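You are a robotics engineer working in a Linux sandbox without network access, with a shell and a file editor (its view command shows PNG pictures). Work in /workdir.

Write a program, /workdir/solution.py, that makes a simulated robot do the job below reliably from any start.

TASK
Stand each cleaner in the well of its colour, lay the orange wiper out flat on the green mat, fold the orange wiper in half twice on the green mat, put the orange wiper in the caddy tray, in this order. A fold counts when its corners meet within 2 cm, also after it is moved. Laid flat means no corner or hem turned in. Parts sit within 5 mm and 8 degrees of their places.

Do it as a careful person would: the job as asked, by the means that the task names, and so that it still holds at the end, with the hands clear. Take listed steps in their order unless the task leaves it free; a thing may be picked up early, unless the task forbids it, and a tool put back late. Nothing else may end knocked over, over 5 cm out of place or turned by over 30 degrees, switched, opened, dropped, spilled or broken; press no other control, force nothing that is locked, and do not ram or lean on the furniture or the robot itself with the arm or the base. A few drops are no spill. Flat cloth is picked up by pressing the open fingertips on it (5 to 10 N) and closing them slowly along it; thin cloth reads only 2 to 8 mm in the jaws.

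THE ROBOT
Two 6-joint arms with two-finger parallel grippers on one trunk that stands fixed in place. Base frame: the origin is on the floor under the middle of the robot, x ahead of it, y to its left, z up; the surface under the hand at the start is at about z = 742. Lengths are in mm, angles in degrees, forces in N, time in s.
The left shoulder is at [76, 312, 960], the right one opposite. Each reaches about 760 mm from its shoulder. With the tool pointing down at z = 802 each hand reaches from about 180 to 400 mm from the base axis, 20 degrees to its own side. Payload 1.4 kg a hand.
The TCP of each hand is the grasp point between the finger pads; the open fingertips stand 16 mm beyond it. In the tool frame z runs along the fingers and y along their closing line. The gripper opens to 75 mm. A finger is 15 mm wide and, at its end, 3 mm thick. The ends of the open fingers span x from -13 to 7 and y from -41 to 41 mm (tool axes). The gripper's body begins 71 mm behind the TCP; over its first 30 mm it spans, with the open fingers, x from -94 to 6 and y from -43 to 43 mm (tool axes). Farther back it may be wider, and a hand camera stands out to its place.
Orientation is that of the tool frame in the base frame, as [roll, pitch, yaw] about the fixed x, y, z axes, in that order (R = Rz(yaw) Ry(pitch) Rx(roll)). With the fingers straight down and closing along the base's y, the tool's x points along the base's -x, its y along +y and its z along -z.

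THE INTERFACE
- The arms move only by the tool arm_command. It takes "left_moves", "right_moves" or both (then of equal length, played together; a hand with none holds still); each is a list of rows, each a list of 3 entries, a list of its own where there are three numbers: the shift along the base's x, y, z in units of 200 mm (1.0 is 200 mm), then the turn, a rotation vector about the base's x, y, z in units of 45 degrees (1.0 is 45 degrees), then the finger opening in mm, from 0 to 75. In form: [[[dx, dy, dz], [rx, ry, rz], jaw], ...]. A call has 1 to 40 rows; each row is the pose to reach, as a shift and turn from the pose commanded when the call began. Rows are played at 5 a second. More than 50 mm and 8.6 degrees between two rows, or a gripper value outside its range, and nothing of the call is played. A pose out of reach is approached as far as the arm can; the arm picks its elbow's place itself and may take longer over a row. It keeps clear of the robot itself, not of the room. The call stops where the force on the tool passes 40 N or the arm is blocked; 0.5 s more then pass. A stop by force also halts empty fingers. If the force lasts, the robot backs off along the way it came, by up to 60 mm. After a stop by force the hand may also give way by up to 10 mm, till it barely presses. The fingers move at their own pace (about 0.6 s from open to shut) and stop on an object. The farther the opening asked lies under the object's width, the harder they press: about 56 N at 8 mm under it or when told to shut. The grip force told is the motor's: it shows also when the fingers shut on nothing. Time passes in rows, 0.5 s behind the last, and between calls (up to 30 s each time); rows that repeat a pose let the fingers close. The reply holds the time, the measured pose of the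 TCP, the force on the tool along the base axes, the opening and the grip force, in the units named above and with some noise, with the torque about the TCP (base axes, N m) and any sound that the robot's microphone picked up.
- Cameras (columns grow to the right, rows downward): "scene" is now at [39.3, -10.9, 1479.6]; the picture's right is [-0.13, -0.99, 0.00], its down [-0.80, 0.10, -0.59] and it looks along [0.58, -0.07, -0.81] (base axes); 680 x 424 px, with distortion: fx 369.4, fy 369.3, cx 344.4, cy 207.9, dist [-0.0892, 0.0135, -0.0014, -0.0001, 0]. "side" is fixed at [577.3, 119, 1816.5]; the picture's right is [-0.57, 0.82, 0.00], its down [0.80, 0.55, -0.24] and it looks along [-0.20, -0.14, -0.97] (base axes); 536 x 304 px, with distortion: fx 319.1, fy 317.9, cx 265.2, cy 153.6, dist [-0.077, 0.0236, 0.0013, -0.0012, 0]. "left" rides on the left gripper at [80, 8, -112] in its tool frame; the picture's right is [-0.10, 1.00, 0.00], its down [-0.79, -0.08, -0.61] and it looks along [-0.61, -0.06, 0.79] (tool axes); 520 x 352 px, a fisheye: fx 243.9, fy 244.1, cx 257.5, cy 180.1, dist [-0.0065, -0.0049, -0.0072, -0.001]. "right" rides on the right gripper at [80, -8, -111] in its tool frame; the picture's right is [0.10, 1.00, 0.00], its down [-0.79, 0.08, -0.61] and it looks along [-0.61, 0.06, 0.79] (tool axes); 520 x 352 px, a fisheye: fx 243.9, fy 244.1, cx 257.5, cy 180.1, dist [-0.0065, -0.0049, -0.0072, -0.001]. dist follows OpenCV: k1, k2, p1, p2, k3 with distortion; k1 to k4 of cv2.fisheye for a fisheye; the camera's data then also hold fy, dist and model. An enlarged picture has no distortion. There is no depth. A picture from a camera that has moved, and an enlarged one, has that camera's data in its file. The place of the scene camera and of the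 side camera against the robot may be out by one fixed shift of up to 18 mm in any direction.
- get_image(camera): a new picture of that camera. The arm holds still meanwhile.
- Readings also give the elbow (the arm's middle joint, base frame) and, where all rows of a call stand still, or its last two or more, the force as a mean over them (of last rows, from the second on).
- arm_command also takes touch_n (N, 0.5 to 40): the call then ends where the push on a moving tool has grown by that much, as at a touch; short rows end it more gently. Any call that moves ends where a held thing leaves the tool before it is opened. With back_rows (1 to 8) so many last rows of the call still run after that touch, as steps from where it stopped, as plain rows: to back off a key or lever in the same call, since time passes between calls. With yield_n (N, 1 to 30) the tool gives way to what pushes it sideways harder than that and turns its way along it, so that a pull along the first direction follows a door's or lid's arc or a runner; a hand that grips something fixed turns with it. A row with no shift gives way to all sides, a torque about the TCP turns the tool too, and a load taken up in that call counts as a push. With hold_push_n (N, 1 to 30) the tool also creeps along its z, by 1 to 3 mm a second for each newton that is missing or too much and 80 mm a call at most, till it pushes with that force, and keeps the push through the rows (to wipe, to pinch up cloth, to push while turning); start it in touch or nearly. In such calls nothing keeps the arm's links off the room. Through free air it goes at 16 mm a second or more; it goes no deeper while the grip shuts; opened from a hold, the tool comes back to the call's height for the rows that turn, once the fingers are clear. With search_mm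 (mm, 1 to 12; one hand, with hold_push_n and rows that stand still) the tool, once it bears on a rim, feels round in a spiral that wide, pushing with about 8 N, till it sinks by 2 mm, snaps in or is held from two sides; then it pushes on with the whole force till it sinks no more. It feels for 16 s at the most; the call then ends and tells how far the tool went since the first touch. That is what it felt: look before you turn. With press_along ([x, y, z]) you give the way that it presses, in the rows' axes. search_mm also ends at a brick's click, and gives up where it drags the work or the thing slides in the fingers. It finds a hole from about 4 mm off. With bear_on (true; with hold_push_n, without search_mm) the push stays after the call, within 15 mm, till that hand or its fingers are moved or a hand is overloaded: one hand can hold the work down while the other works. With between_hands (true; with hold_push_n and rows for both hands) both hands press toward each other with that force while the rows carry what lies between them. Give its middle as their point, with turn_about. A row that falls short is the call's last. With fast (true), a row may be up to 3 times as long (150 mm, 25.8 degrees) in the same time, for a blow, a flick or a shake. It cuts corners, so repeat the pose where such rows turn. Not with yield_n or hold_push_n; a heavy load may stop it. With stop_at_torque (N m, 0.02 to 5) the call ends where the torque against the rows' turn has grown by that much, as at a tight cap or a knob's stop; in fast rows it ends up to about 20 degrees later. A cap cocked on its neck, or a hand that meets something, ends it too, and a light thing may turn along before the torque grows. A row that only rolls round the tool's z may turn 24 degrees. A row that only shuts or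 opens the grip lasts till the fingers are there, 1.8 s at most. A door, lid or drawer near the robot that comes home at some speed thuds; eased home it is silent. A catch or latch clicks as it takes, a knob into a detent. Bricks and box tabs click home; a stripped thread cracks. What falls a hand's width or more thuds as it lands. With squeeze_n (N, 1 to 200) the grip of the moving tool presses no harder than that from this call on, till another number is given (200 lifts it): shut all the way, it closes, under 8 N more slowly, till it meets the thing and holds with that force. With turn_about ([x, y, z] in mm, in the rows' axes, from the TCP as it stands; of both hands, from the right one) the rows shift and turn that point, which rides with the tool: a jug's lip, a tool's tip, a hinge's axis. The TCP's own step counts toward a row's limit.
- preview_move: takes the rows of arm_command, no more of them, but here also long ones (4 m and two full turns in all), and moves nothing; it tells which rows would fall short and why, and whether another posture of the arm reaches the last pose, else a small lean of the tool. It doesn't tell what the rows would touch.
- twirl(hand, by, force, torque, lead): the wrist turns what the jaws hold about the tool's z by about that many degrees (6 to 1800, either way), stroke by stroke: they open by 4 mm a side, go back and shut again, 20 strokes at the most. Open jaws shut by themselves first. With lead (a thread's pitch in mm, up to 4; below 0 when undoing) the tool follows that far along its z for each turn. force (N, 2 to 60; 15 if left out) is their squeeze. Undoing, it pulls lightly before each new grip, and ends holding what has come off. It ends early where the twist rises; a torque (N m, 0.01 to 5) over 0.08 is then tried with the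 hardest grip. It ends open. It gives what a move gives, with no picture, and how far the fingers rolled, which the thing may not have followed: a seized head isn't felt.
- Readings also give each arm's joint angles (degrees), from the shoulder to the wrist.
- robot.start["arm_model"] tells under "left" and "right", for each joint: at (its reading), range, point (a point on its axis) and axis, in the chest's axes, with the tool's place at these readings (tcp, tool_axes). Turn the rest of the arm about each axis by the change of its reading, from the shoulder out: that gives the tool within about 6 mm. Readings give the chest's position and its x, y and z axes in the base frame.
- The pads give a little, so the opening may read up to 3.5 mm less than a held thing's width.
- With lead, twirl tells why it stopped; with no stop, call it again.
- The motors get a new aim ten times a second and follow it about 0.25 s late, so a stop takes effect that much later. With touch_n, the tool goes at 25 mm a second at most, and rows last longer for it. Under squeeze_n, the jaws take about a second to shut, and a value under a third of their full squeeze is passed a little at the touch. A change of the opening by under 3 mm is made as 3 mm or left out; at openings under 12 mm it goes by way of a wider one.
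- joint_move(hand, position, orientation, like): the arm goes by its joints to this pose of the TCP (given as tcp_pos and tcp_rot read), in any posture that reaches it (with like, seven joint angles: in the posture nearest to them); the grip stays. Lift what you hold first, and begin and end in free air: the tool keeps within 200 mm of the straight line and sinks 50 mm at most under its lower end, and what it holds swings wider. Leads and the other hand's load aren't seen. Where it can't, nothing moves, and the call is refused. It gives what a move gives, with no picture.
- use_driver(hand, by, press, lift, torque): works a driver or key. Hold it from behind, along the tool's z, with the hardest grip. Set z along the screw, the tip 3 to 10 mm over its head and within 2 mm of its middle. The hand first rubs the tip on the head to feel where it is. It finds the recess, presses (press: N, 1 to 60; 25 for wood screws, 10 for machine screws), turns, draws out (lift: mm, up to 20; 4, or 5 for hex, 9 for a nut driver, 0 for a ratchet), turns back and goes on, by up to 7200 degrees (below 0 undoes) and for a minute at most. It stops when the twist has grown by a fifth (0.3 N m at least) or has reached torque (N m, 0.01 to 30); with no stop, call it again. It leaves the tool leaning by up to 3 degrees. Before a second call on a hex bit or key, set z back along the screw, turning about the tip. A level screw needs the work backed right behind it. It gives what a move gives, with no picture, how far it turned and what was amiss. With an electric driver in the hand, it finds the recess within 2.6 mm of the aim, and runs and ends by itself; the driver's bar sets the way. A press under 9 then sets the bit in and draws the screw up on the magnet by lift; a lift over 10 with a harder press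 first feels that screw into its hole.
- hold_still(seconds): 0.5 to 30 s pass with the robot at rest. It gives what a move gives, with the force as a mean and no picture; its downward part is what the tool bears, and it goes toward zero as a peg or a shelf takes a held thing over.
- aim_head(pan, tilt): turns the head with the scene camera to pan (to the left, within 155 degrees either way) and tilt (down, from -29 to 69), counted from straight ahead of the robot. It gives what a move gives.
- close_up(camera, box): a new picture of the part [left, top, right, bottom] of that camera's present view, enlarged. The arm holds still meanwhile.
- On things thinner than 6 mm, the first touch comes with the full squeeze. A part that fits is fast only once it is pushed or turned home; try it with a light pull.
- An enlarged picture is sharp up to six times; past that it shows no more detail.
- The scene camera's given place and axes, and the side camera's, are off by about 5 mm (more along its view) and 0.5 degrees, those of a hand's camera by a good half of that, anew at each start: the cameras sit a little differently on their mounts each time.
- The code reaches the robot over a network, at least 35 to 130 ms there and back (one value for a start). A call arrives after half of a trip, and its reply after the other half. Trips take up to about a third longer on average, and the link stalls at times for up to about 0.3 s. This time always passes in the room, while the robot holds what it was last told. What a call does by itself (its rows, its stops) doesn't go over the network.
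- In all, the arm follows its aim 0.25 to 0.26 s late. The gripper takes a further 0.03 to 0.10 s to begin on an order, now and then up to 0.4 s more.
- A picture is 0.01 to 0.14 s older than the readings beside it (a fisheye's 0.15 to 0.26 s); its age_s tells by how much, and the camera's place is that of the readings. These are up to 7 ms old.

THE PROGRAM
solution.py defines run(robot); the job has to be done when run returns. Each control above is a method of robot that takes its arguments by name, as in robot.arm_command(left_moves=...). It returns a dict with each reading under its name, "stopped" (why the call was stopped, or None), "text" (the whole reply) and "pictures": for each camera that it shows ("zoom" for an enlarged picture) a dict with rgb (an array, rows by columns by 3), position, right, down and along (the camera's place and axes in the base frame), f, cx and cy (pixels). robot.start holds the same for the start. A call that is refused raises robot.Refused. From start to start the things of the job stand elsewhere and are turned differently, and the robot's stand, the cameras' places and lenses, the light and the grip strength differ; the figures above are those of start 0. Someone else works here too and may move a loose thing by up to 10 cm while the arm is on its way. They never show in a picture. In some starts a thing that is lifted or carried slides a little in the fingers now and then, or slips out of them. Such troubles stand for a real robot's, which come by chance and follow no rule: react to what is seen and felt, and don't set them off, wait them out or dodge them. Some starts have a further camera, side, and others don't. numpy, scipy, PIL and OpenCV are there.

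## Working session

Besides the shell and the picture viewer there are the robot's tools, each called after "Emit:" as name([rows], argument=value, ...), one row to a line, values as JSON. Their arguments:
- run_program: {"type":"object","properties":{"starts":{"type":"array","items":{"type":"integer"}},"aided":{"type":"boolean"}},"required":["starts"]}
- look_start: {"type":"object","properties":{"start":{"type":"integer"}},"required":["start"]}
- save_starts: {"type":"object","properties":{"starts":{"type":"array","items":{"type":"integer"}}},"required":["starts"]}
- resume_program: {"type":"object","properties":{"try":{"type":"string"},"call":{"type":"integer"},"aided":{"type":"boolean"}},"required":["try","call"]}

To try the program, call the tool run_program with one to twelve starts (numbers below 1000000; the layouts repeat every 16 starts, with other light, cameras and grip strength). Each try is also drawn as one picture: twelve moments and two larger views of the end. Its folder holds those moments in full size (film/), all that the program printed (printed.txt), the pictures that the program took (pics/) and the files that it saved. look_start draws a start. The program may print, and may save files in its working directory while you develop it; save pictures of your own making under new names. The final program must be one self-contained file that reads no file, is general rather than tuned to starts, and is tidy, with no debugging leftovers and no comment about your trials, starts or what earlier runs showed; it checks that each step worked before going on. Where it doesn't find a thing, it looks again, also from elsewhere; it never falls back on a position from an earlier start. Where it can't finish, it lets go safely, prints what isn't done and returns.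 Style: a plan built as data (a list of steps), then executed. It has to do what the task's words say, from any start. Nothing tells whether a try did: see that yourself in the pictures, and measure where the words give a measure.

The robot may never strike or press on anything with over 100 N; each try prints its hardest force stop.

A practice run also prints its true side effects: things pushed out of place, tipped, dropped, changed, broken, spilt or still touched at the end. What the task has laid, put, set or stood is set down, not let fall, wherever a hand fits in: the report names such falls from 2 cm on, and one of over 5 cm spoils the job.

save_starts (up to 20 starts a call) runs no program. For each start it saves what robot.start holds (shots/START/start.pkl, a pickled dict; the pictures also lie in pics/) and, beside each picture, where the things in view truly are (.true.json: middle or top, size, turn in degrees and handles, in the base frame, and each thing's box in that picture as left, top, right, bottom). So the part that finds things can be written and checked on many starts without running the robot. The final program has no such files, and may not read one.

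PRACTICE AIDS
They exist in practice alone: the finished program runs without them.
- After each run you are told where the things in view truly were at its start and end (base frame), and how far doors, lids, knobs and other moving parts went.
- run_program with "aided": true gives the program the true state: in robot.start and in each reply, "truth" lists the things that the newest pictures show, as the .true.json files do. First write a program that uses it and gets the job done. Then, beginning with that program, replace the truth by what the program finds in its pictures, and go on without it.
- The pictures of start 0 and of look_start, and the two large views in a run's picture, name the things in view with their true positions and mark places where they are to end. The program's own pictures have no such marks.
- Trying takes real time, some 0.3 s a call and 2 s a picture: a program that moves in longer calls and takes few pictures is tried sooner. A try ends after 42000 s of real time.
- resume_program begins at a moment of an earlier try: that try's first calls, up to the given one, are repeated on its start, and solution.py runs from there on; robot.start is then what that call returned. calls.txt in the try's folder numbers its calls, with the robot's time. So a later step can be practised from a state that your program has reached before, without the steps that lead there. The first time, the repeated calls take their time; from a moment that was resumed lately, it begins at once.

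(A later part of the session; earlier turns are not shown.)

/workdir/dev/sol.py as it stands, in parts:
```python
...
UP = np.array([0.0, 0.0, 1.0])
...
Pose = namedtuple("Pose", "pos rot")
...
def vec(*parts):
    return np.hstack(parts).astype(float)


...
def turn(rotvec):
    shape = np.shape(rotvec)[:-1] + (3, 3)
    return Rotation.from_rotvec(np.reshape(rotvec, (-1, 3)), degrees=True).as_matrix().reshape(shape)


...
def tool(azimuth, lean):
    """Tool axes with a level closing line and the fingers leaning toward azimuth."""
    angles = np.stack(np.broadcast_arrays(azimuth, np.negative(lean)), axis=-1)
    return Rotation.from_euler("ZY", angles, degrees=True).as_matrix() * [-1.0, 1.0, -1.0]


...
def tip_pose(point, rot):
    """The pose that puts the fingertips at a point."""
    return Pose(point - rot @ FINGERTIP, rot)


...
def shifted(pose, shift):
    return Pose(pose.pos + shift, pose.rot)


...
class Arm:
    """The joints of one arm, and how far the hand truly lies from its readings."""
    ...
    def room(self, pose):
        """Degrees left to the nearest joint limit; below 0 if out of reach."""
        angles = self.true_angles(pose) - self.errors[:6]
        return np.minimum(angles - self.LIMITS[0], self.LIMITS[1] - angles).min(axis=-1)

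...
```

```bash
cd /workdir && cat src/40_bench.py src/70_spread.py; cat dev/r_.py; cat dev/last.sh build.sh dev/expU.py
```

```text
# ---------------------------------------------------------------- the bench

class Bench:
    """What is known about the things on the table, and safe ways among them."""

    TILTS = [at_height(tilt * toward(way), 0) for tilt in (0, 5, 10, 15, 21, 28, 35, 42, 50, 58, 66, 75, 85)
             for way in np.arange(0, 360, 20 if tilt else 360)]
    SWIVELS = np.outer((-70, -50, -35, -20, -10, 0, 10, 20, 35, 50, 70), UP)
    BENDS = (turn(TILTS)[:, None] @ turn(SWIVELS)).reshape(-1, 3, 3)
    BEND_TURNS = turn_between(np.eye(3), BENDS)
    BEND_COST = np.hypot(length(TILTS)[:, None], 1.3 * length(SWIVELS)).ravel()

    # Other people's things, from the middle of the mat: how far ahead and to the left, half the size, and the top.
    NEIGHBOURS = {"test box": (315, 890, (150, 400), 850), "contactor": (315, 960, (170, 400), 925),
                  "test chart": (350, 890, (110, 400), 1400), "shirts": (14, -800, (135, 405), 825)}

    def __init__(self, rig):
        self.rig = rig
        self.mat, self.mat_yaw, self.tray = None, 0.0, None
        self.things, self.untrue = dict(ROBOT_BODY), list(HANDS)

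    def on_mat(self, ahead, left):
        axis = toward(self.mat_yaw)
        return self.mat + np.multiply.outer(ahead, axis) + np.multiply.outer(left, leftward(axis))

    def obstacles(self, but=()):
        return [thing for name, thing in self.things.items() if name not in but]

    def cheapest(self, hand, poses, cost, body, walls=(), gap=12.0, after=None):
        """Of an array of poses, the one of least cost and risk that leaves a gap from body to everything, or None.

        The gap has to be there also on the way from the pose before."""
        order, best = np.argsort(cost)[:np.isfinite(cost).sum()], (np.inf, None)
        for part in np.split(order, np.arange(8, len(order), 48)):
            if not len(part) or cost[part[0]] >= best[0]:
                break
            some = Pose(poses.pos[part], poses.rot[part])
            way = [some] if after is None else [between(after, some, share) for share in (0.3, 0.55, 0.8, 1)]
            arm = self.rig.arms[hand]
            clear = np.min([arm.clearance(pose, body, self.obstacles()) for pose in way], axis=0)
            least = np.min([clear, clearance(some, body[body[:, 2] < -35], [TABLE])]
                           + [arm.clearance(some, body, [wall]) for wall in walls], axis=0)
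            total = np.where(least > gap, cost[part] + 1.5 * np.maximum(26 - clear, 0), np.inf)
            if total.min() < best[0]:
                best = total.min(), Pose(*(field[np.argmin(total)] for field in some))
        return best[1]

    def aloft(self, hand, tip, rot, room=9.0, walls=(), opening=20, after=None, stiffness=(0, 0, 0)):
        """A pose with the fingertips at a point, turned from rot, and from the pose before, as little as can be.

        stiffness adds to the cost of turning about each of the tool's axes."""
        poses = tip_pose(tip, self.BENDS @ rot)
        cost = (self.BEND_COST + 15 * np.maximum(room - self.rig.arms[hand].room(poses), 0)
                + abs(self.BEND_TURNS @ rot) @ stiffness)
        if after is not None:
            cost = cost + 0.7 * length(turn_between(after.rot, poses.rot))
        cost[cost > cost.min() + 120] = np.inf
        choice = functools.partial(self.cheapest, hand, poses, cost, gripper_points(opening))
        pose = choice(walls, 12, after) or choice(walls, 4, after) or choice((), 4, after) or choice((), 8)
        if pose is None:
            raise Trouble(f"the {hand} hand has no room at {np.round(tip)}")
        return pose

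    def risk(self, arm, poses, body, but):
        """How little room each of an array of poses leaves to the things on the table."""
        return np.maximum(28 - arm.clearance(poses, body, self.obstacles(but)), 0) ** 2

    def way_up(self, hand, pose, height, body, but):
        """The pose at a height to which a straight way from this pose is the safest, and its risk."""
        arm, rise = self.rig.arms[hand], height - tip_of(pose)[2]
        if rise <= 0:
            return pose, 0.0
        shifts = at_height([back * toward(arm.bearing(pose.pos) + 180 + swerve) for swerve in (0, -45, 45)
                            for back in (0, 30, 60, 100, 140, 190, 240, -40, -80)], rise)
        ways = Pose(pose.pos + shifts[:, None] * np.linspace(0.125, 1, 8)[:, None], pose.rot)
        reached = arm.room(ways).min(axis=1) > min(arm.room(pose), 5) - 1
        if not reached.any():
            return self.aloft(hand, at_height(tip_of(pose), height), pose.rot, 4), 300.0
        risk = (self.risk(arm, Pose(ways.pos[reached], pose.rot), body, but).sum(axis=1)
                + 0.3 * length(shifts[reached, :2]))
        return shifted(pose, shifts[reached][np.argmin(risk)]), risk.min()

    def route(self, hand, goal, load=(), but=()):
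        """Waypoints that lead up, across and down to the goal, clear of everything."""
        arm, now = self.rig.arms[hand], self.rig.pose(hand)
        body = np.vstack([gripper_points(60), *load])
        best = np.inf, None
        for height in range(820, 1011, 20):
            (first, up), (last, down) = (self.way_up(hand, pose, height, body, but) for pose in (now, goal))
            for draw in (0, 35, 70, 115, 170):
                across = arm.swing_to(first, last, draw)
                way = stacked(across[:-1])
                lacks = np.maximum([30 - clearance(way, body, [TABLE]), 5 * (3 - arm.room(way))], 0) ** 2
                risk = 2 * (self.risk(arm, way, body, but).sum() + lacks.sum()) + up + down + height - 820 + draw / 2
                if risk < best[0]:
                    best = risk, [first] + across + [goal]
                if best[0] <= height - 800 + draw / 2:
                    break
            if best[0] <= height - 800:
                break
        return best[1]

    def travel(self, goals, jaws=None):
        """Bring the hands to their goals, one after the other."""
        rig = self.rig
        for hand, goal in goals.items():
            other, things = rig.pose(OTHER[hand]), self.things
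            self.things = {**things, **dict(enumerate(rig.arms[OTHER[hand]].limbs(other))),
                           "other hand": Cloud(placed(other, gripper_points(rig.jaw[OTHER[hand]])))}
            route, self.things = self.route(hand, goal), things
            rig.move({hand: route}, jaws=jaws)

    def park(self, *hands):
        """Raise the hands and draw them aside, out of the scene camera's way."""
        self.travel({hand: Pose(vec(300, 490 * SIDE[hand], 960), tool(0, 0)) for hand in hands})

    def stand_back(self):
        self.park(*HANDS)

    def find_mat(self):
        """Turn the head to the mat, find its place and level the scene camera on it."""
        rig = self.rig
        self.stand_back()
        picture = Picture(rig.lenses["scene"])
        for pan in (None, 0, -35, 35):
            if pan is not None:
                rig.call("aim_head", pan=pan, tilt=58)
                picture = rig.look("scene")
            border = mat_border(picture)
            if len(border) > 100:
                break
        else:
            raise Trouble("the green mat is not to be seen")
        rough = np.median(picture.places(border, MAT_Z), axis=0)
        rig.call("aim_head", pan=float(heading(rough + [100, 100])), tilt=58)
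        picture = rig.look("scene")
        rays = picture.rays(mat_border(picture))
        centre, _, yaw = cv2.minAreaRect(np.float32(strike(picture.pos, rays, MAT_Z)))

        def misses(x):
            return mat_misfit(picture.pos + UP * x[3], rays @ turn(vec(x[4:], 0)).T, x[:2], x[2])

        x = robust_fit(misses, vec(centre, wrap(yaw, 90), 0, 0, 0), (20, 1.5), lambda x: vec(x[3] / 30, x[4:] * 3))
        if np.median(abs(misses(x))) > 1.5:
            raise Trouble("the green mat does not have the outline it should")
        self.mat, self.mat_yaw = x[:2], x[2]
        rig.scene_error = Pose(UP * x[3], turn(vec(x[4:], 0)))
        for name, (ahead, left, half, top) in self.NEIGHBOURS.items():
            self.things[name] = Block(self.on_mat(ahead, left), self.mat_yaw, half, TABLE_Z, top)

    def true_arm(self, hand):
        """Find how far a hand lies from its readings, by its camera's views of the mat and of its own fingers."""
        rig, arm, views, brightness = self.rig, self.rig.arms[hand], [], 0
        for swerve, lean, height in ((55, 25, 930), (35, -5, 990), (5, 32, 935), (-10, 0, 930),
                                     (-35, 25, 990), (-60, 0, 950)):
            azimuth = arm.bearing(self.mat) + swerve * SIDE[hand]
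            back = min((height - 640) * np.tan(np.radians(lean + 24)) - 90, 160)
            spot = self.mat - back * toward(azimuth)
            spot[0] = np.clip(spot[0], 270 + lean, 450)
            self.travel({hand: self.aloft(hand, at_height(spot, height), tool(azimuth, lean))}, {hand: 75})
            picture = Picture(rig.call("get_image", camera=hand)["pictures"][hand])
            brightness = np.maximum(brightness, picture.rgb.max(axis=-1))
            border = mat_border(picture)[::3]
            if len(border) > 40:
                views.append((rig.reading(hand), rig.mount(hand, picture), picture.rays(border) @ picture.rot))
        if len(views) < 3:
            raise Trouble(f"the {hand} hand's camera does not show the mat")
        picture.pos, picture.rot = mount = rig.mount(hand, picture)
        ends = np.array([vec(5, side * (rig.width(hand) / 2 + 2.5), 16) for side in (-1, 1)])
        seen = np.array([finger_end(brightness, near) for near in picture.pixels(ends)])
        KEEP('calib_' + hand, dict(views=views, brightness=brightness, picture=picture.__dict__, ends=ends, seen=seen, mat=self.mat, yaw=self.mat_yaw))

        def misses(x):
            arm.errors = Arm.USUAL_ERRORS + x * Arm.ERROR_SPREAD
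            cameras = [(arm.camera(read, mount), rays) for read, mount, rays in views]
            return vec(*[mat_misfit(eye.pos, rays @ eye.rot.T, self.mat, self.mat_yaw) for eye, rays in cameras])

        def prior(x):
            errors = x * Arm.ERROR_SPREAD
            picture.pos, picture.rot = mount.pos + errors[14:], turn(errors[11:14]) @ mount.rot
            return vec(x, (picture.pixels(ends) - seen).ravel() / 0.7)

        x = robust_fit(misses, np.zeros(len(Arm.ERROR_SPREAD)), (60, 15, 4), prior, weight=1 / 12)
        LOG(hand, len(views), 'errors', x, np.median(abs(misses(x))))
        if np.median(abs(misses(x))) > 4:
            raise Trouble(f"the {hand} hand's pictures do not agree with its readings")
        self.park(hand)

    def true_arms(self):
        for hand in list(self.untrue):
            self.true_arm(hand)
            self.untrue.remove(hand)


class Spreader(Wiper):
    """Opening the crumpled wiper and laying it out flat."""

    HEM = (0, 2.5, 1.5)  # a held hem bends over the fingertips, but buckles if the hand leans or swivels

    def __init__(self, bench):
        super().__init__(bench)
        self.last_held, self.shares, self.mishaps, self.top_only, self.stroked = [], [0.0], 0, False, True

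    def target(self):
        """The place on the mat for the flat wiper, where both hands can work on it."""
        y = self.bench.mat[1]
        return vec(np.interp(y, (-245, -150), (384, 392)), np.clip(-110, y - 25, y + 33))

    def drag(self, shape):
        """Lift the wiper by one end and draw it across the mat, so that a corner trails behind."""
        rig, (_, y) = self.rig, self.bench.mat
        free = (np.min([length(shape.points - place) for place in self.last_held], axis=0) if self.last_held
                else length(shape.points - shape.middle) - 0.5 * np.maximum(shape.points[:, 0] - shape.middle[0], 0))
        k = np.argmax(free + 0.3 * np.clip(shape.bend, 0, 90) - 2 * np.maximum(215 - shape.points[:, 0], 0)
                      - 2 * np.maximum(shape.points[:, 1] - y - 170, 0))
        hold = Hold(shape[k] + (45 if shape.turning(5)[k] > 50 else 22) * shape.inward(k), heading(shape.inward(k)) - 90, 60)
        if not self.pinch(self.stances({"right": hold})):
            self.last_held = [hold.spot]
            raise Trouble("the fingers have missed the wiper")
        way = 1 if len(self.last_held) == 1 and self.last_held[0][1] < y - 200 else -1
        lane = y - 75 + (np.clip(-130 - y, 0, 80) if way < 0 else 0)
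        path = [at_height(rig.tip("right"), 950)] + [vec(345, lane + way * along, MAT_Z + height) for along, height in
                                                     ((-245, 420), (-135, 365), (232, 40), (245, 18))]
        legs = [{"right": Pose(tip, tool(azimuth_of(rig.pose("right")), 0))} for tip in path]
        self.lead(legs[:2], 36)
        self.lead(legs[2:], 36)
        self.last_held = [rig.tip("right")[:2]]
        self.let_go(["right"])

    def hold_at(self, shape, k, end, way):
        """How to take, at point k, the stretch of the outline that runs from there one way to another point."""
        square, play, bend = heading(shape[end] - shape[k]) + 90 * way, 10 if shape.share > 0.62 else 25, shape.bend[k]
        k += way * (16 if bend > 40 else 12 if bend < -10 else 0)
        inward = square + np.clip(wrap(heading(shape[k + 16 * way] - shape[k]) + 90 * way - square), -play, play)
        if self.top_only and bend < 115:
            return Hold(shape[k] + 34 * toward(inward), inward - 90, 25, 52, sweep=1)
        spot = shape[k] + 14 * toward(inward)
        return Hold(spot + [np.clip(240 - spot[0], 0, 16), 0], inward - 90, play, 52, sweep=1, roll=3)

    def hems(self, shape):
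        """Stretches of the outline that may be one hem, as worth, first point, last point and way; the best first."""
        def freedom(k):
            return min([240] + [length(shape[k] - place) for place in self.last_held])

        found = []
        for (k, flaw), way in itertools.product(shape.corners(), (1, -1)):
            end, worth = shape.straight_from(k, way)
            skew = abs(wrap(heading(shape[end] - shape[k]) - 90, 180))
            found.append((0.3 * worth + 0.22 * freedom(k) + 0.12 * freedom(end) - flaw - 0.15 * skew, k, end, way))
        if shape.share > 0.62:
            ends = shape.ends(0)
            sides = shape[np.roll(ends, -1)] - shape[ends]
            for k, end, side, opposite in zip(ends, np.roll(ends, -1), sides, np.roll(sides, 2, axis=0)):
                found.append((length(side - opposite) / 2 - 0.2 * abs(wrap(heading(side) + 90))
                              + 0.5 * min(max(freedom(k), freedom(end)), 180), k, end, 1))
        return sorted(found, reverse=True)

    def pair(self, shape):
        """Stances at both ends of a hem that the hands can get at squarely, or None."""
        best = 45, None
        for worth, k, end, way in self.hems(shape):
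            holds = dict(zip(HANDS, sorted([self.hold_at(shape, k, end, way), self.hold_at(shape, end, k, -way)],
                                           key=lambda hold: -hold.spot @ toward(115))))
            left, span = holds["left"], holds["right"].spot - holds["left"].spot
            way = 1 if toward(left.azimuth) @ span > 0 else -1
            holds["left"] = left._replace(azimuth=left.azimuth + 90 - 90 * way, sweep=way, period=360)
            if worth > best[0] and length(span) > 95:
                with contextlib.suppress(Trouble):
                    stances = self.stances(holds)
                    worth -= sum(0.6 * max(abs(wrap(azimuth_of(stances[hand].pose) - hold.azimuth, hold.period)) - hold.play, 0)
                                 for hand, hold in holds.items())
                    if worth > best[0]:
                        best = worth, stances
        if best[1]: LOG('PAIR', best[0]); MARK([tip_of(s.pose)[:2] for s in best[1].values()])  #dev
        return best[1]

    def stretch(self):
        """Draw the hands apart till the cloth between them is taut; tell how far apart they are then."""
        rig = self.rig
        for rows in (8, 20, 20):
            before = rig.tip("right")
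            rig.stand({"right": [0] * rows}, hold_push_n=3, press_along=unit(at_height(before - rig.tip("left"), 0)).tolist())
            gap = length(rig.tip("right") - rig.tip("left"))
            LOG('stretch', length(rig.tip("right") - before), 'gap', gap)  #dev
            if not self.holds():
                raise Trouble("the wiper has slipped out of the fingers")
            if length(rig.tip("right") - before) < 2.2 * rows or gap > 380:
                break
        return gap

    def lay(self, stances):
        """Take the wiper up with both hands, let it hang open and draw it onto the mat, away from the robot."""
        rig, target = self.rig, self.target()
        if not self.pinch(stances):
            raise Trouble("the fingers have missed the wiper")
        span = rig.tip("left") - rig.tip("right")
        azimuths = {hand: azimuth_of(rig.pose(hand)) + wrap(90 - heading(span)) for hand in HANDS}
        leans = {hand: lean_of(rig.pose(hand)) for hand in HANDS}
        square = {"left": -88, "right": 88 if azimuths["right"] > -10 else -88}

        def leg(x, height, tilt=0, over=0.7):
            """A hand that gripped askew has to be askew the other way when the wiper has turned over."""
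            y = target[1] + max(100 - gap / 2, 0)
            skews = {hand: over * np.clip(wrap(azimuths[hand] - 90, 180), -30, 30) for hand in HANDS}
            return {hand: Pose(vec(x, y + SIDE[hand] * gap / 2, MAT_Z + height),
                               turn([0, tilt, 0]) @ tool(square[hand] - skews[hand], leans[hand]))
                    for hand in HANDS}

        def drop():
            return np.hypot(258, max(240 - gap, 0))

        gap = length(span) - 3
        self.lead([{hand: Pose(at_height(rig.tip(hand), MAT_Z + 120), rig.pose(hand).rot) for hand in HANDS},
                   leg(330, drop() + 40, over=0)], 36, self.HEM)
        if gap < WIPER_SIZE - 80:
            gap = self.stretch() - 5
        JAWS(self, 'hang')  #dev
        end = target[0] + (108 if gap < 280 else 60)
        self.lead([leg(205, drop() + 15, over=0)], 25, self.HEM)
        rig.wait(0.8)
        CURTAIN(self, 'near')  #dev
        self.lead([leg(250, drop() - 15, over=0), leg(end - 14, 45, 10), leg(end, 14, 5)], 26, self.HEM)
        CURTAIN(self, 'low')  #dev
        self.last_held = [rig.tip(hand)[:2] for hand in HANDS]
        rig.stand(dict.fromkeys(HANDS, [12, 24]))
        JAWS(self, 'open')  #dev
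        self.lead([leg(end + 46, 7, -8), leg(end + 46, 50, -8)], 10)
        JAWS(self, 'ploughed')  #dev
        self.bench.park(*HANDS)
        self.stroked = False

    def strokes(self, shape):
        """A hand and its stance for each blunt corner of a nearly flat wiper."""
        corners, found = shape.quad(0), []
        for corner, least, hands in zip(corners, (11, 4, 4, 11), (HANDS[::-1], HANDS[::-1], HANDS, HANDS)):
            cut, inward = length(shape.nearest(corner) - corner), unit(corners.mean(axis=0) - corner)
            hold = Hold(corner + 31 * inward, heading(inward) - 90, 12, 74, sweep=1, roll=-1.5)
            if least < cut < 40:
                found += [(hand, stance) for hand in hands if (stance := self.stance(hand, hold))][:1]
        return found

    def stroke(self, hand, stance):
        """Hold the wiper down with one finger, and smooth a corner outward with the other."""
        self.hover({hand: Stance(shifted(stance.pose, 0.86 * stance.shift), 10, 0)}, 16)
        self.press([hand], 5)
        HAND(hand, f'stroke {tip_of(stance.pose) + .86 * stance.shift}')  #dev
        shares = np.minimum(np.arange(1, 11) / 8, 1)
        self.bear({hand: [shifted(self.rig.reading(hand), -0.86 * share * stance.shift) for share in shares]}, 5,
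                  {hand: 10 + shares * (stance.opening - 10)})
        PEEK(self, 'stroke', hand)  #dev
        self.raise_hands([hand], 45)
        self.bench.park(hand)

    def is_flat(self):
        """Each pinch leaves a crease, so the corners may be a little blunter after each try at a nearly flat wiper."""
        shape = self.outline()
        corners = shape.quad(0)
        hems = np.roll(corners, -1, axis=0) - corners
        flaw = max(300 * (0.99 - shape.share), *length(shape.nearest(corners) - corners) + [0, 2, 2, 0])
        LOG('sides', length(hems), 'cuts', length(shape.nearest(corners) - corners), 'flaw', flaw)  #dev
        return (flaw < min(9.5 + sum(share > 0.9 for share in self.shares), 24) and abs(heading(hems[0] - hems[2])) < 15
                and abs(shape.points - self.bench.mat).max() < MAT_SIZE / 2 + 25 and (self.stroked or not self.strokes(shape)))

    def spread(self):
        """Make one move that brings the wiper nearer to lying flat."""
        shape = self.outline()
        strokes = self.strokes(shape) if shape.share > 0.8 and not self.stroked else []
        self.stroked = True
        if strokes:
            TAG('stroke')  #dev
            for hand, stance in strokes:
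                self.stroke(hand, stance)
            return
        # A finger that comes from outside takes all layers. Where that got no farther, both come down on the top one.
        self.top_only = not self.top_only and len(self.last_held) == 2 and shape.share < min(self.shares[-1] + 0.05, 0.82)
        LOG('top only', self.top_only)  #dev
        stances = self.last_held and self.mishaps < 2 and self.pair(shape)
        TAG('lay' if stances else 'drag')  #dev
        self.mishaps += 1
        if stances:
            self.lay(stances)
        else:
            self.drag(shape)
        self.shares.append(shape.share)
        self.mishaps = 0
from top import *
T=[]
for f in ['065_start77/my/005_in','065_start77/my/004_in','062_start77/my/002_down','064_start77/my/006_in']:
    p,d=load('/workdir/runs/'+f+'.pkl'); pose=Pose(*d['poses']['right']); w=d['widths']['right']
    lip=pose.pos+pose.rot@vec(0,-w/2,16); z=lip[2]-2.4
    A,S=np.meshgrid(np.arange(-10,60,.25),np.arange(60,-60,-.25))
    G=lip[:2]+np.stack([S,A],-1); px=p.pixels(at_height(G,z))
    im=np.uint8(np.clip(sample(p.rgb,px)*1.5,0,255)); m=sample(np.float32(mask_of(p,'orange')),px)>.5; g=sample(np.float32(mask_of(p,'mat')),px)>.5 if 'mat' in HUES else m
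    o=im.copy(); o[m]=(255,128,0); o[g]=(0,160,0)
    T.append(np.hstack([im,o])); print(p.pos-lip,p.size)
grid(T,4)
#!/bin/bash
cd /workdir; R=$(ls -d runs/* | tail -1); echo $R; cut -c1-190 $R/dev.log | grep -v "flaps\|== look"; rm -f v/m.png; python mont.py v/m.png ${1:-4} ${2:-0.6} $(ls $R/my/*.jpg | grep -v "${3:-look}")
#!/bin/bash
# ./build.sh [extra files appended]  -> solution.py ; also dev/sol.py (sources only, importable)
cd /workdir; cat src/*.py > dev/sol.py; cat src/*.py "$@" > solution.py; python3 -c "import ast;ast.parse(open('solution.py').read())"

def run2(robot):
    rig, bench, _ = setup(robot); _DEV['limit'] = rig.state['t'] + 560
    steps = plan(rig)[4:]; steps[0].action.__self__.bench = bench
    LOG('LEFT', [s.name for s in execute(steps)])
```

```bash
cd /workdir && cut -c1-200 runs/066_start77/dev.log | tail -32
```

```text
[1 t251] == look 0.259 C [[335, -15, 744], [341, -21, 743], [352, -20, 750], [349, -17, 749]] d [8, 13, 4, 15, 18, 10] top 762.0 open 0.27
[4 t259] down 28.1 12.0
[4 t259]  left tip [ 401.  -160.4  750.2] az -16.5 lean 34.1 F [-2.0, 1.2, 7.1] w 36.0 0.0
[5 t260] step 7.4 inner 24.7 roll 11.0
[6 t262] step 4.7 inner 22.8 roll 10.4
[7 t262] sweep C [[335, -15, 744], [341, -21, 743], [350, -23, 750], [349, -17, 749]] d [8, 11, 6, 15, 18, 10] top 765.0 open 0.27
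[8 t264] step 6.8 inner 21.3 roll 9.5
[9 t265] step 6.6 inner 25.6 roll 9.4
[10 t265] sweep C [[335, -16, 744], [341, -21, 743], [348, -25, 749], [348, -19, 748]] d [7, 10, 6, 13, 16, 8] top 765.0 open 0.25
[13 t273] up C [[335, -15, 744], [341, -21, 743], [351, -21, 750], [348, -18, 749]] d [8, 12, 4, 14, 18, 9] top 784.0 open 0.22
[13 t273]  left tip [ 402.7 -134.6  766.5] az -16.4 lean 34.2 F [0.4, -0.4, -1.6] w 3.3 20.4
[15 t278] hang C [[242, -154, 781], [242, -202, 791], [229, -143, 803], [229, -137, 784]] d [49, 61, 19, 21, 27, 66] top 934.0 open 0.11
[15 t278]  left tip [ 294.3 -133.8  894.7] az -0.5 lean -0.2 F [-2.4, 4.3, -1.3] w 3.0 20.2
[16 t278] hang C [[238, -153, 782], [250, -203, 790], [227, -142, 804], [226, -135, 784]] d [52, 66, 21, 21, 26, 72] top 933.0 open 0.11
[19 t281] tow C [[243, -129, 743], [260, -170, 749], [212, -12, 744], [208, -53, 743]] d [44, 165, 41, 83, 121, 128] top 859.0 open 0.17
[19 t281]  left tip [295.2 -61.7 820.3] az 0.4 lean 0.1 F [3.0, -3.8, -0.3] w 3.0 19.9
[22 t286] tow C [[249, -6, 745], [214, -3, 749], [182, 43, 767], [188, 23, 751]] d [35, 58, 26, 67, 85, 36] top 840.0 open 0.21
[22 t286]  left tip [293.9 101.6 789.9] az -0.1 lean 0.3 F [2.4, -1.3, -0.9] w 3.0 20.0
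[25 t289] tow C [[247, 80, 750], [212, 87, 762], [194, 131, 772], [197, 105, 767]] d [37, 48, 26, 58, 76, 23] top 812.0 open 0.21
[25 t289]  left tip [294.7 196.4 758.9] az 0.2 lean -0.3 F [0.2, -0.6, 1.1] w 3.0 20.2
[29 t295] tray C [[247, 80, 750], [211, 87, 762], [195, 133, 772], [196, 106, 767]] d [38, 49, 27, 59, 77, 24] top 777.0 open 0.25
```

```bash
cd /workdir/dev && sed -i "s/HUES/COLOURS/" r_.py && python r_.py
```

```text
[-89.8 -96.5  67.6] [520. 520.]
[-78.3 -99.1  76.8] [520. 520.]
[-79.1 -96.   80.3] [520. 520.]
[-85.6 -98.4  70.6] [520. 520.]
```

View /workdir/v/m.png

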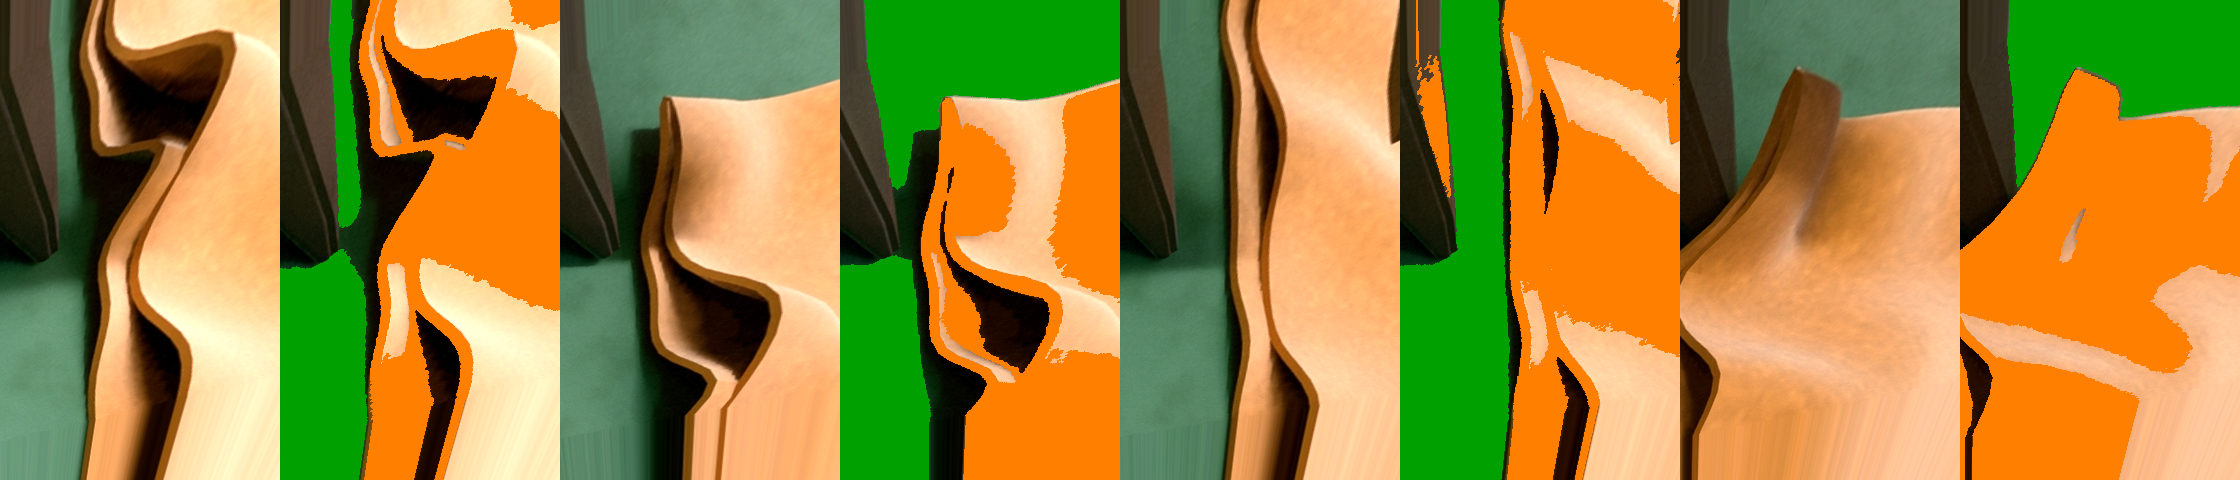

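```bash
cd /workdir && mkdir -p old/src_066 && cp src/*.py old/src_066/ && cat > dev/r_.py <<'EOF'
from sol import *
arm=Arm('right')
for y in (-400,-380,-340,-300,-250,-210):
    row=[]
    for x in (350,440):
        for th,yaw,lean in ((54,0,0),(48,0,0),(54,-10,0),(54,-20,0),(54,0,8)):
            rot=turn(yaw*UP)@turn([th,0,0])@tool(0,lean)
            p=Pose(vec(x,y,745)-rot@vec(0,-14,16),rot)
            row.append(int(min(arm.room(p),arm.room(shifted(p,26*UP)))))
        row.append('|')
    print(y,*row)
for y in (-90,-40,0,50,90):
    print(y,[int(arm.room(tip_pose(vec(350,y,765),turn([th,0,0])@tool(0,l)))) for th,l in ((-25,0),(-15,0),(0,0),(-25,10),(-25,20),(-15,15))])
EOF
cd dev && python r_.py; cat /tmp/dry/k.py
```

```text
-400 7 15 17 21 17 | -10 0 7 18 7 |
-380 12 19 22 20 21 | -3 5 13 17 12 |
-340 20 26 21 18 20 | 7 15 18 16 18 |
-300 22 26 19 17 18 | 17 23 17 16 17 |
-250 18 23 16 16 16 | 17 23 16 16 15 |
-210 17 22 16 17 15 | 16 22 16 17 15 |
-90 [21, 32, 46, 33, 39, 49]
-40 [11, 25, 42, 23, 34, 42]
0 [-1, 17, 37, 13, 26, 35]
50 [-12, -8, 30, -12, 10, 24]
90 [-12, -12, 18, -12, -12, 2]
import sys,time; sys.path[:0]=['/workdir','/workdir/dev']
import solution as S, numpy as np, os
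from fake import Fake
from solution import *
if os.path.exists('dev.log'): os.remove('dev.log')
for n in 'MARK SHOT DIST HAND PEEK ARCH FLAPS JAWS CURTAIN VIEW'.split(): setattr(S,n,lambda *a,**k:0)
if os.environ.get('V'): S.JAWS=lambda w,tag:print('      ',tag,*[f"{h[0]} {w.rig.tip(h).round()} az {azimuth_of(w.rig.pose(h)):.0f} dir {np.degrees(np.arcsin(w.rig.pose(h).rot[:2,2])).round()}" for h in HANDS]); S.PEEK=lambda w,tag,h:S.JAWS(w,tag); S.CURTAIN=S.JAWS
S.Arm.lower=lambda *a:0; S.Folder.overhang=lambda *a:0
_st=S.Wiper.stances
def st2(self,h):
    r=_st(self,h)
    if os.environ.get("V"): print("       stance",*[f"{k[0]} az {azimuth_of(s.pose)-h[k].azimuth:.0f} lean {np.degrees(np.arcsin(-s.pose.rot[2,0])):.0f}" for k,s in r.items()])
    return r
S.Wiper.stances=st2
S.REGRIP=22; S.stagger=lambda *a:20; S._DEV['top']=0; S._DEV['truth']={'green mat':{'top':[0,0,0]}}
for st,mat in ((8,(360,-95)),(2,(410,-245)),(1,(360,-245)),(11,(360,-45)),(3,(360,-195)),(5,(410,-145))):
    r=Fake(st); rig=Rig(r); bench=Bench(rig); bench.mat=vec(mat); S._DEV['rig']=rig; furnish(bench)
    P={h:rig.pose(h) for h in HANDS}; J={h:75 for h in HANDS}; worst=[99,99,99,99,0]; where=['']*5
    def check(h,p,R,j):
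        P[h]=rig.arms[h].true(Pose(p,R)); J[h]=j; room=rig.arms[h].room(P[h]); c=rig.arms[h].clearance(P[h],gripper_points(j),bench.obstacles())
        g=KDTree(placed(P[OTHER[h]],gripper_points(J[OTHER[h]]))).query(placed(P[h],gripper_points(j)))[0].min()
        l=rig.arms[h].clearance(P[h],gripper_points(j),rig.arms[OTHER[h]].limbs(P[OTHER[h]]))
        for k,v in enumerate([room,c,g,l,-np.degrees(np.arccos(-P[h].rot[2,2]))]):
            if v<worst[k]: worst[k]=v; where[k]=f'{h[0]}{tip_of(P[h]).astype(int)}' if v<(3,12,3,3,-50)[k] else ''
    r.check=check
    def arm_command(_f=r.arm_command,**k):
        if 'left_moves' in k and 'right_moves' in k:
            r.check=None; p0={h:rig.reading(h) for h in HANDS}; out=_f(**k); r.check=check
            for rows in zip(k['left_moves'],k['right_moves']):
                for h,(d,t,j) in zip(HANDS,rows): P[h]=rig.arms[h].true(Pose(p0[h].pos+200*vec(d),turn(45*vec(t))@p0[h].rot)); J[h]=j
                for h,(d,t,j) in zip(HANDS,rows): check(h,p0[h].pos+200*vec(d),turn(45*vec(t))@p0[h].rot,j)
            return out
        return _f(**k)
    r.arm_command=arm_command
    def poly(pts):
        pts=np.array(pts,float); return Outline(np.vstack([np.linspace(a,b,int(length(b-a)/2),endpoint=False) for a,b in zip(pts,np.roll(pts,-1,0))]))
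    def rect(c,yaw,a,b): return poly([c+i*a*toward(yaw)+j*b*toward(yaw+90) for i,j in ((-1,-1),(1,-1),(1,1),(-1,1))])
    sp=Spreader(bench); w=Folder(bench); y=mat[1]
    blunt=poly(sp.target()+np.array([(-146,-120),(-120,-146),(120,-146),(146,-120),(146,120),(120,146),(-120,146),(-146,120)])); slim=rect(sp.target(),0,146,110); flat=rect(sp.target(),0,146,146); half=rect(vec(385,np.clip(-120,y-25,y+15)),0,73,146); quarter=rect(half.middle-[0,73],0,73,73)
    bench.park(*HANDS); print(mat)
    for name,shape,f in (('drag',quarter,lambda:sp.drag(quarter)),('lay',flat,lambda:(setattr(sp,'last_held',[flat.middle+[-140,140],flat.middle+[-140,-140]]),sp.lay(sp.pair(flat)))),('lay2',flat,lambda:(setattr(sp,'last_held',[flat.middle+[140,140],flat.middle+[140,-140]]),sp.lay(sp.pair(flat)))),('lay3',slim,lambda:sp.lay(sp.pair(slim))),('fold1',flat,w.fold_once),('fold2',half,w.fold_again),('stroke',blunt,lambda:[(print('    ',h,tip_of(s.pose).round(),round(azimuth_of(s.pose)),round(lean_of(s.pose))),sp.stroke(h,s)) for h,s in sp.strokes(blunt)]),('stow',quarter,w.stow)):
        if len(sys.argv)>1 and name not in sys.argv: continue
        S.Wiper.outline=lambda self:shape; worst[:]=[99,99,99,99,0]; t=time.time(); t0=r.s['t']
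        try: f()
        except Trouble as e: print(e); bench.park(*HANDS)
        print('  ',name,round(r.s['t']-t0),f's cpu {time.time()-t:.0f} room/clear/gap/limb/tilt',np.round(worst).astype(int),*where)
```

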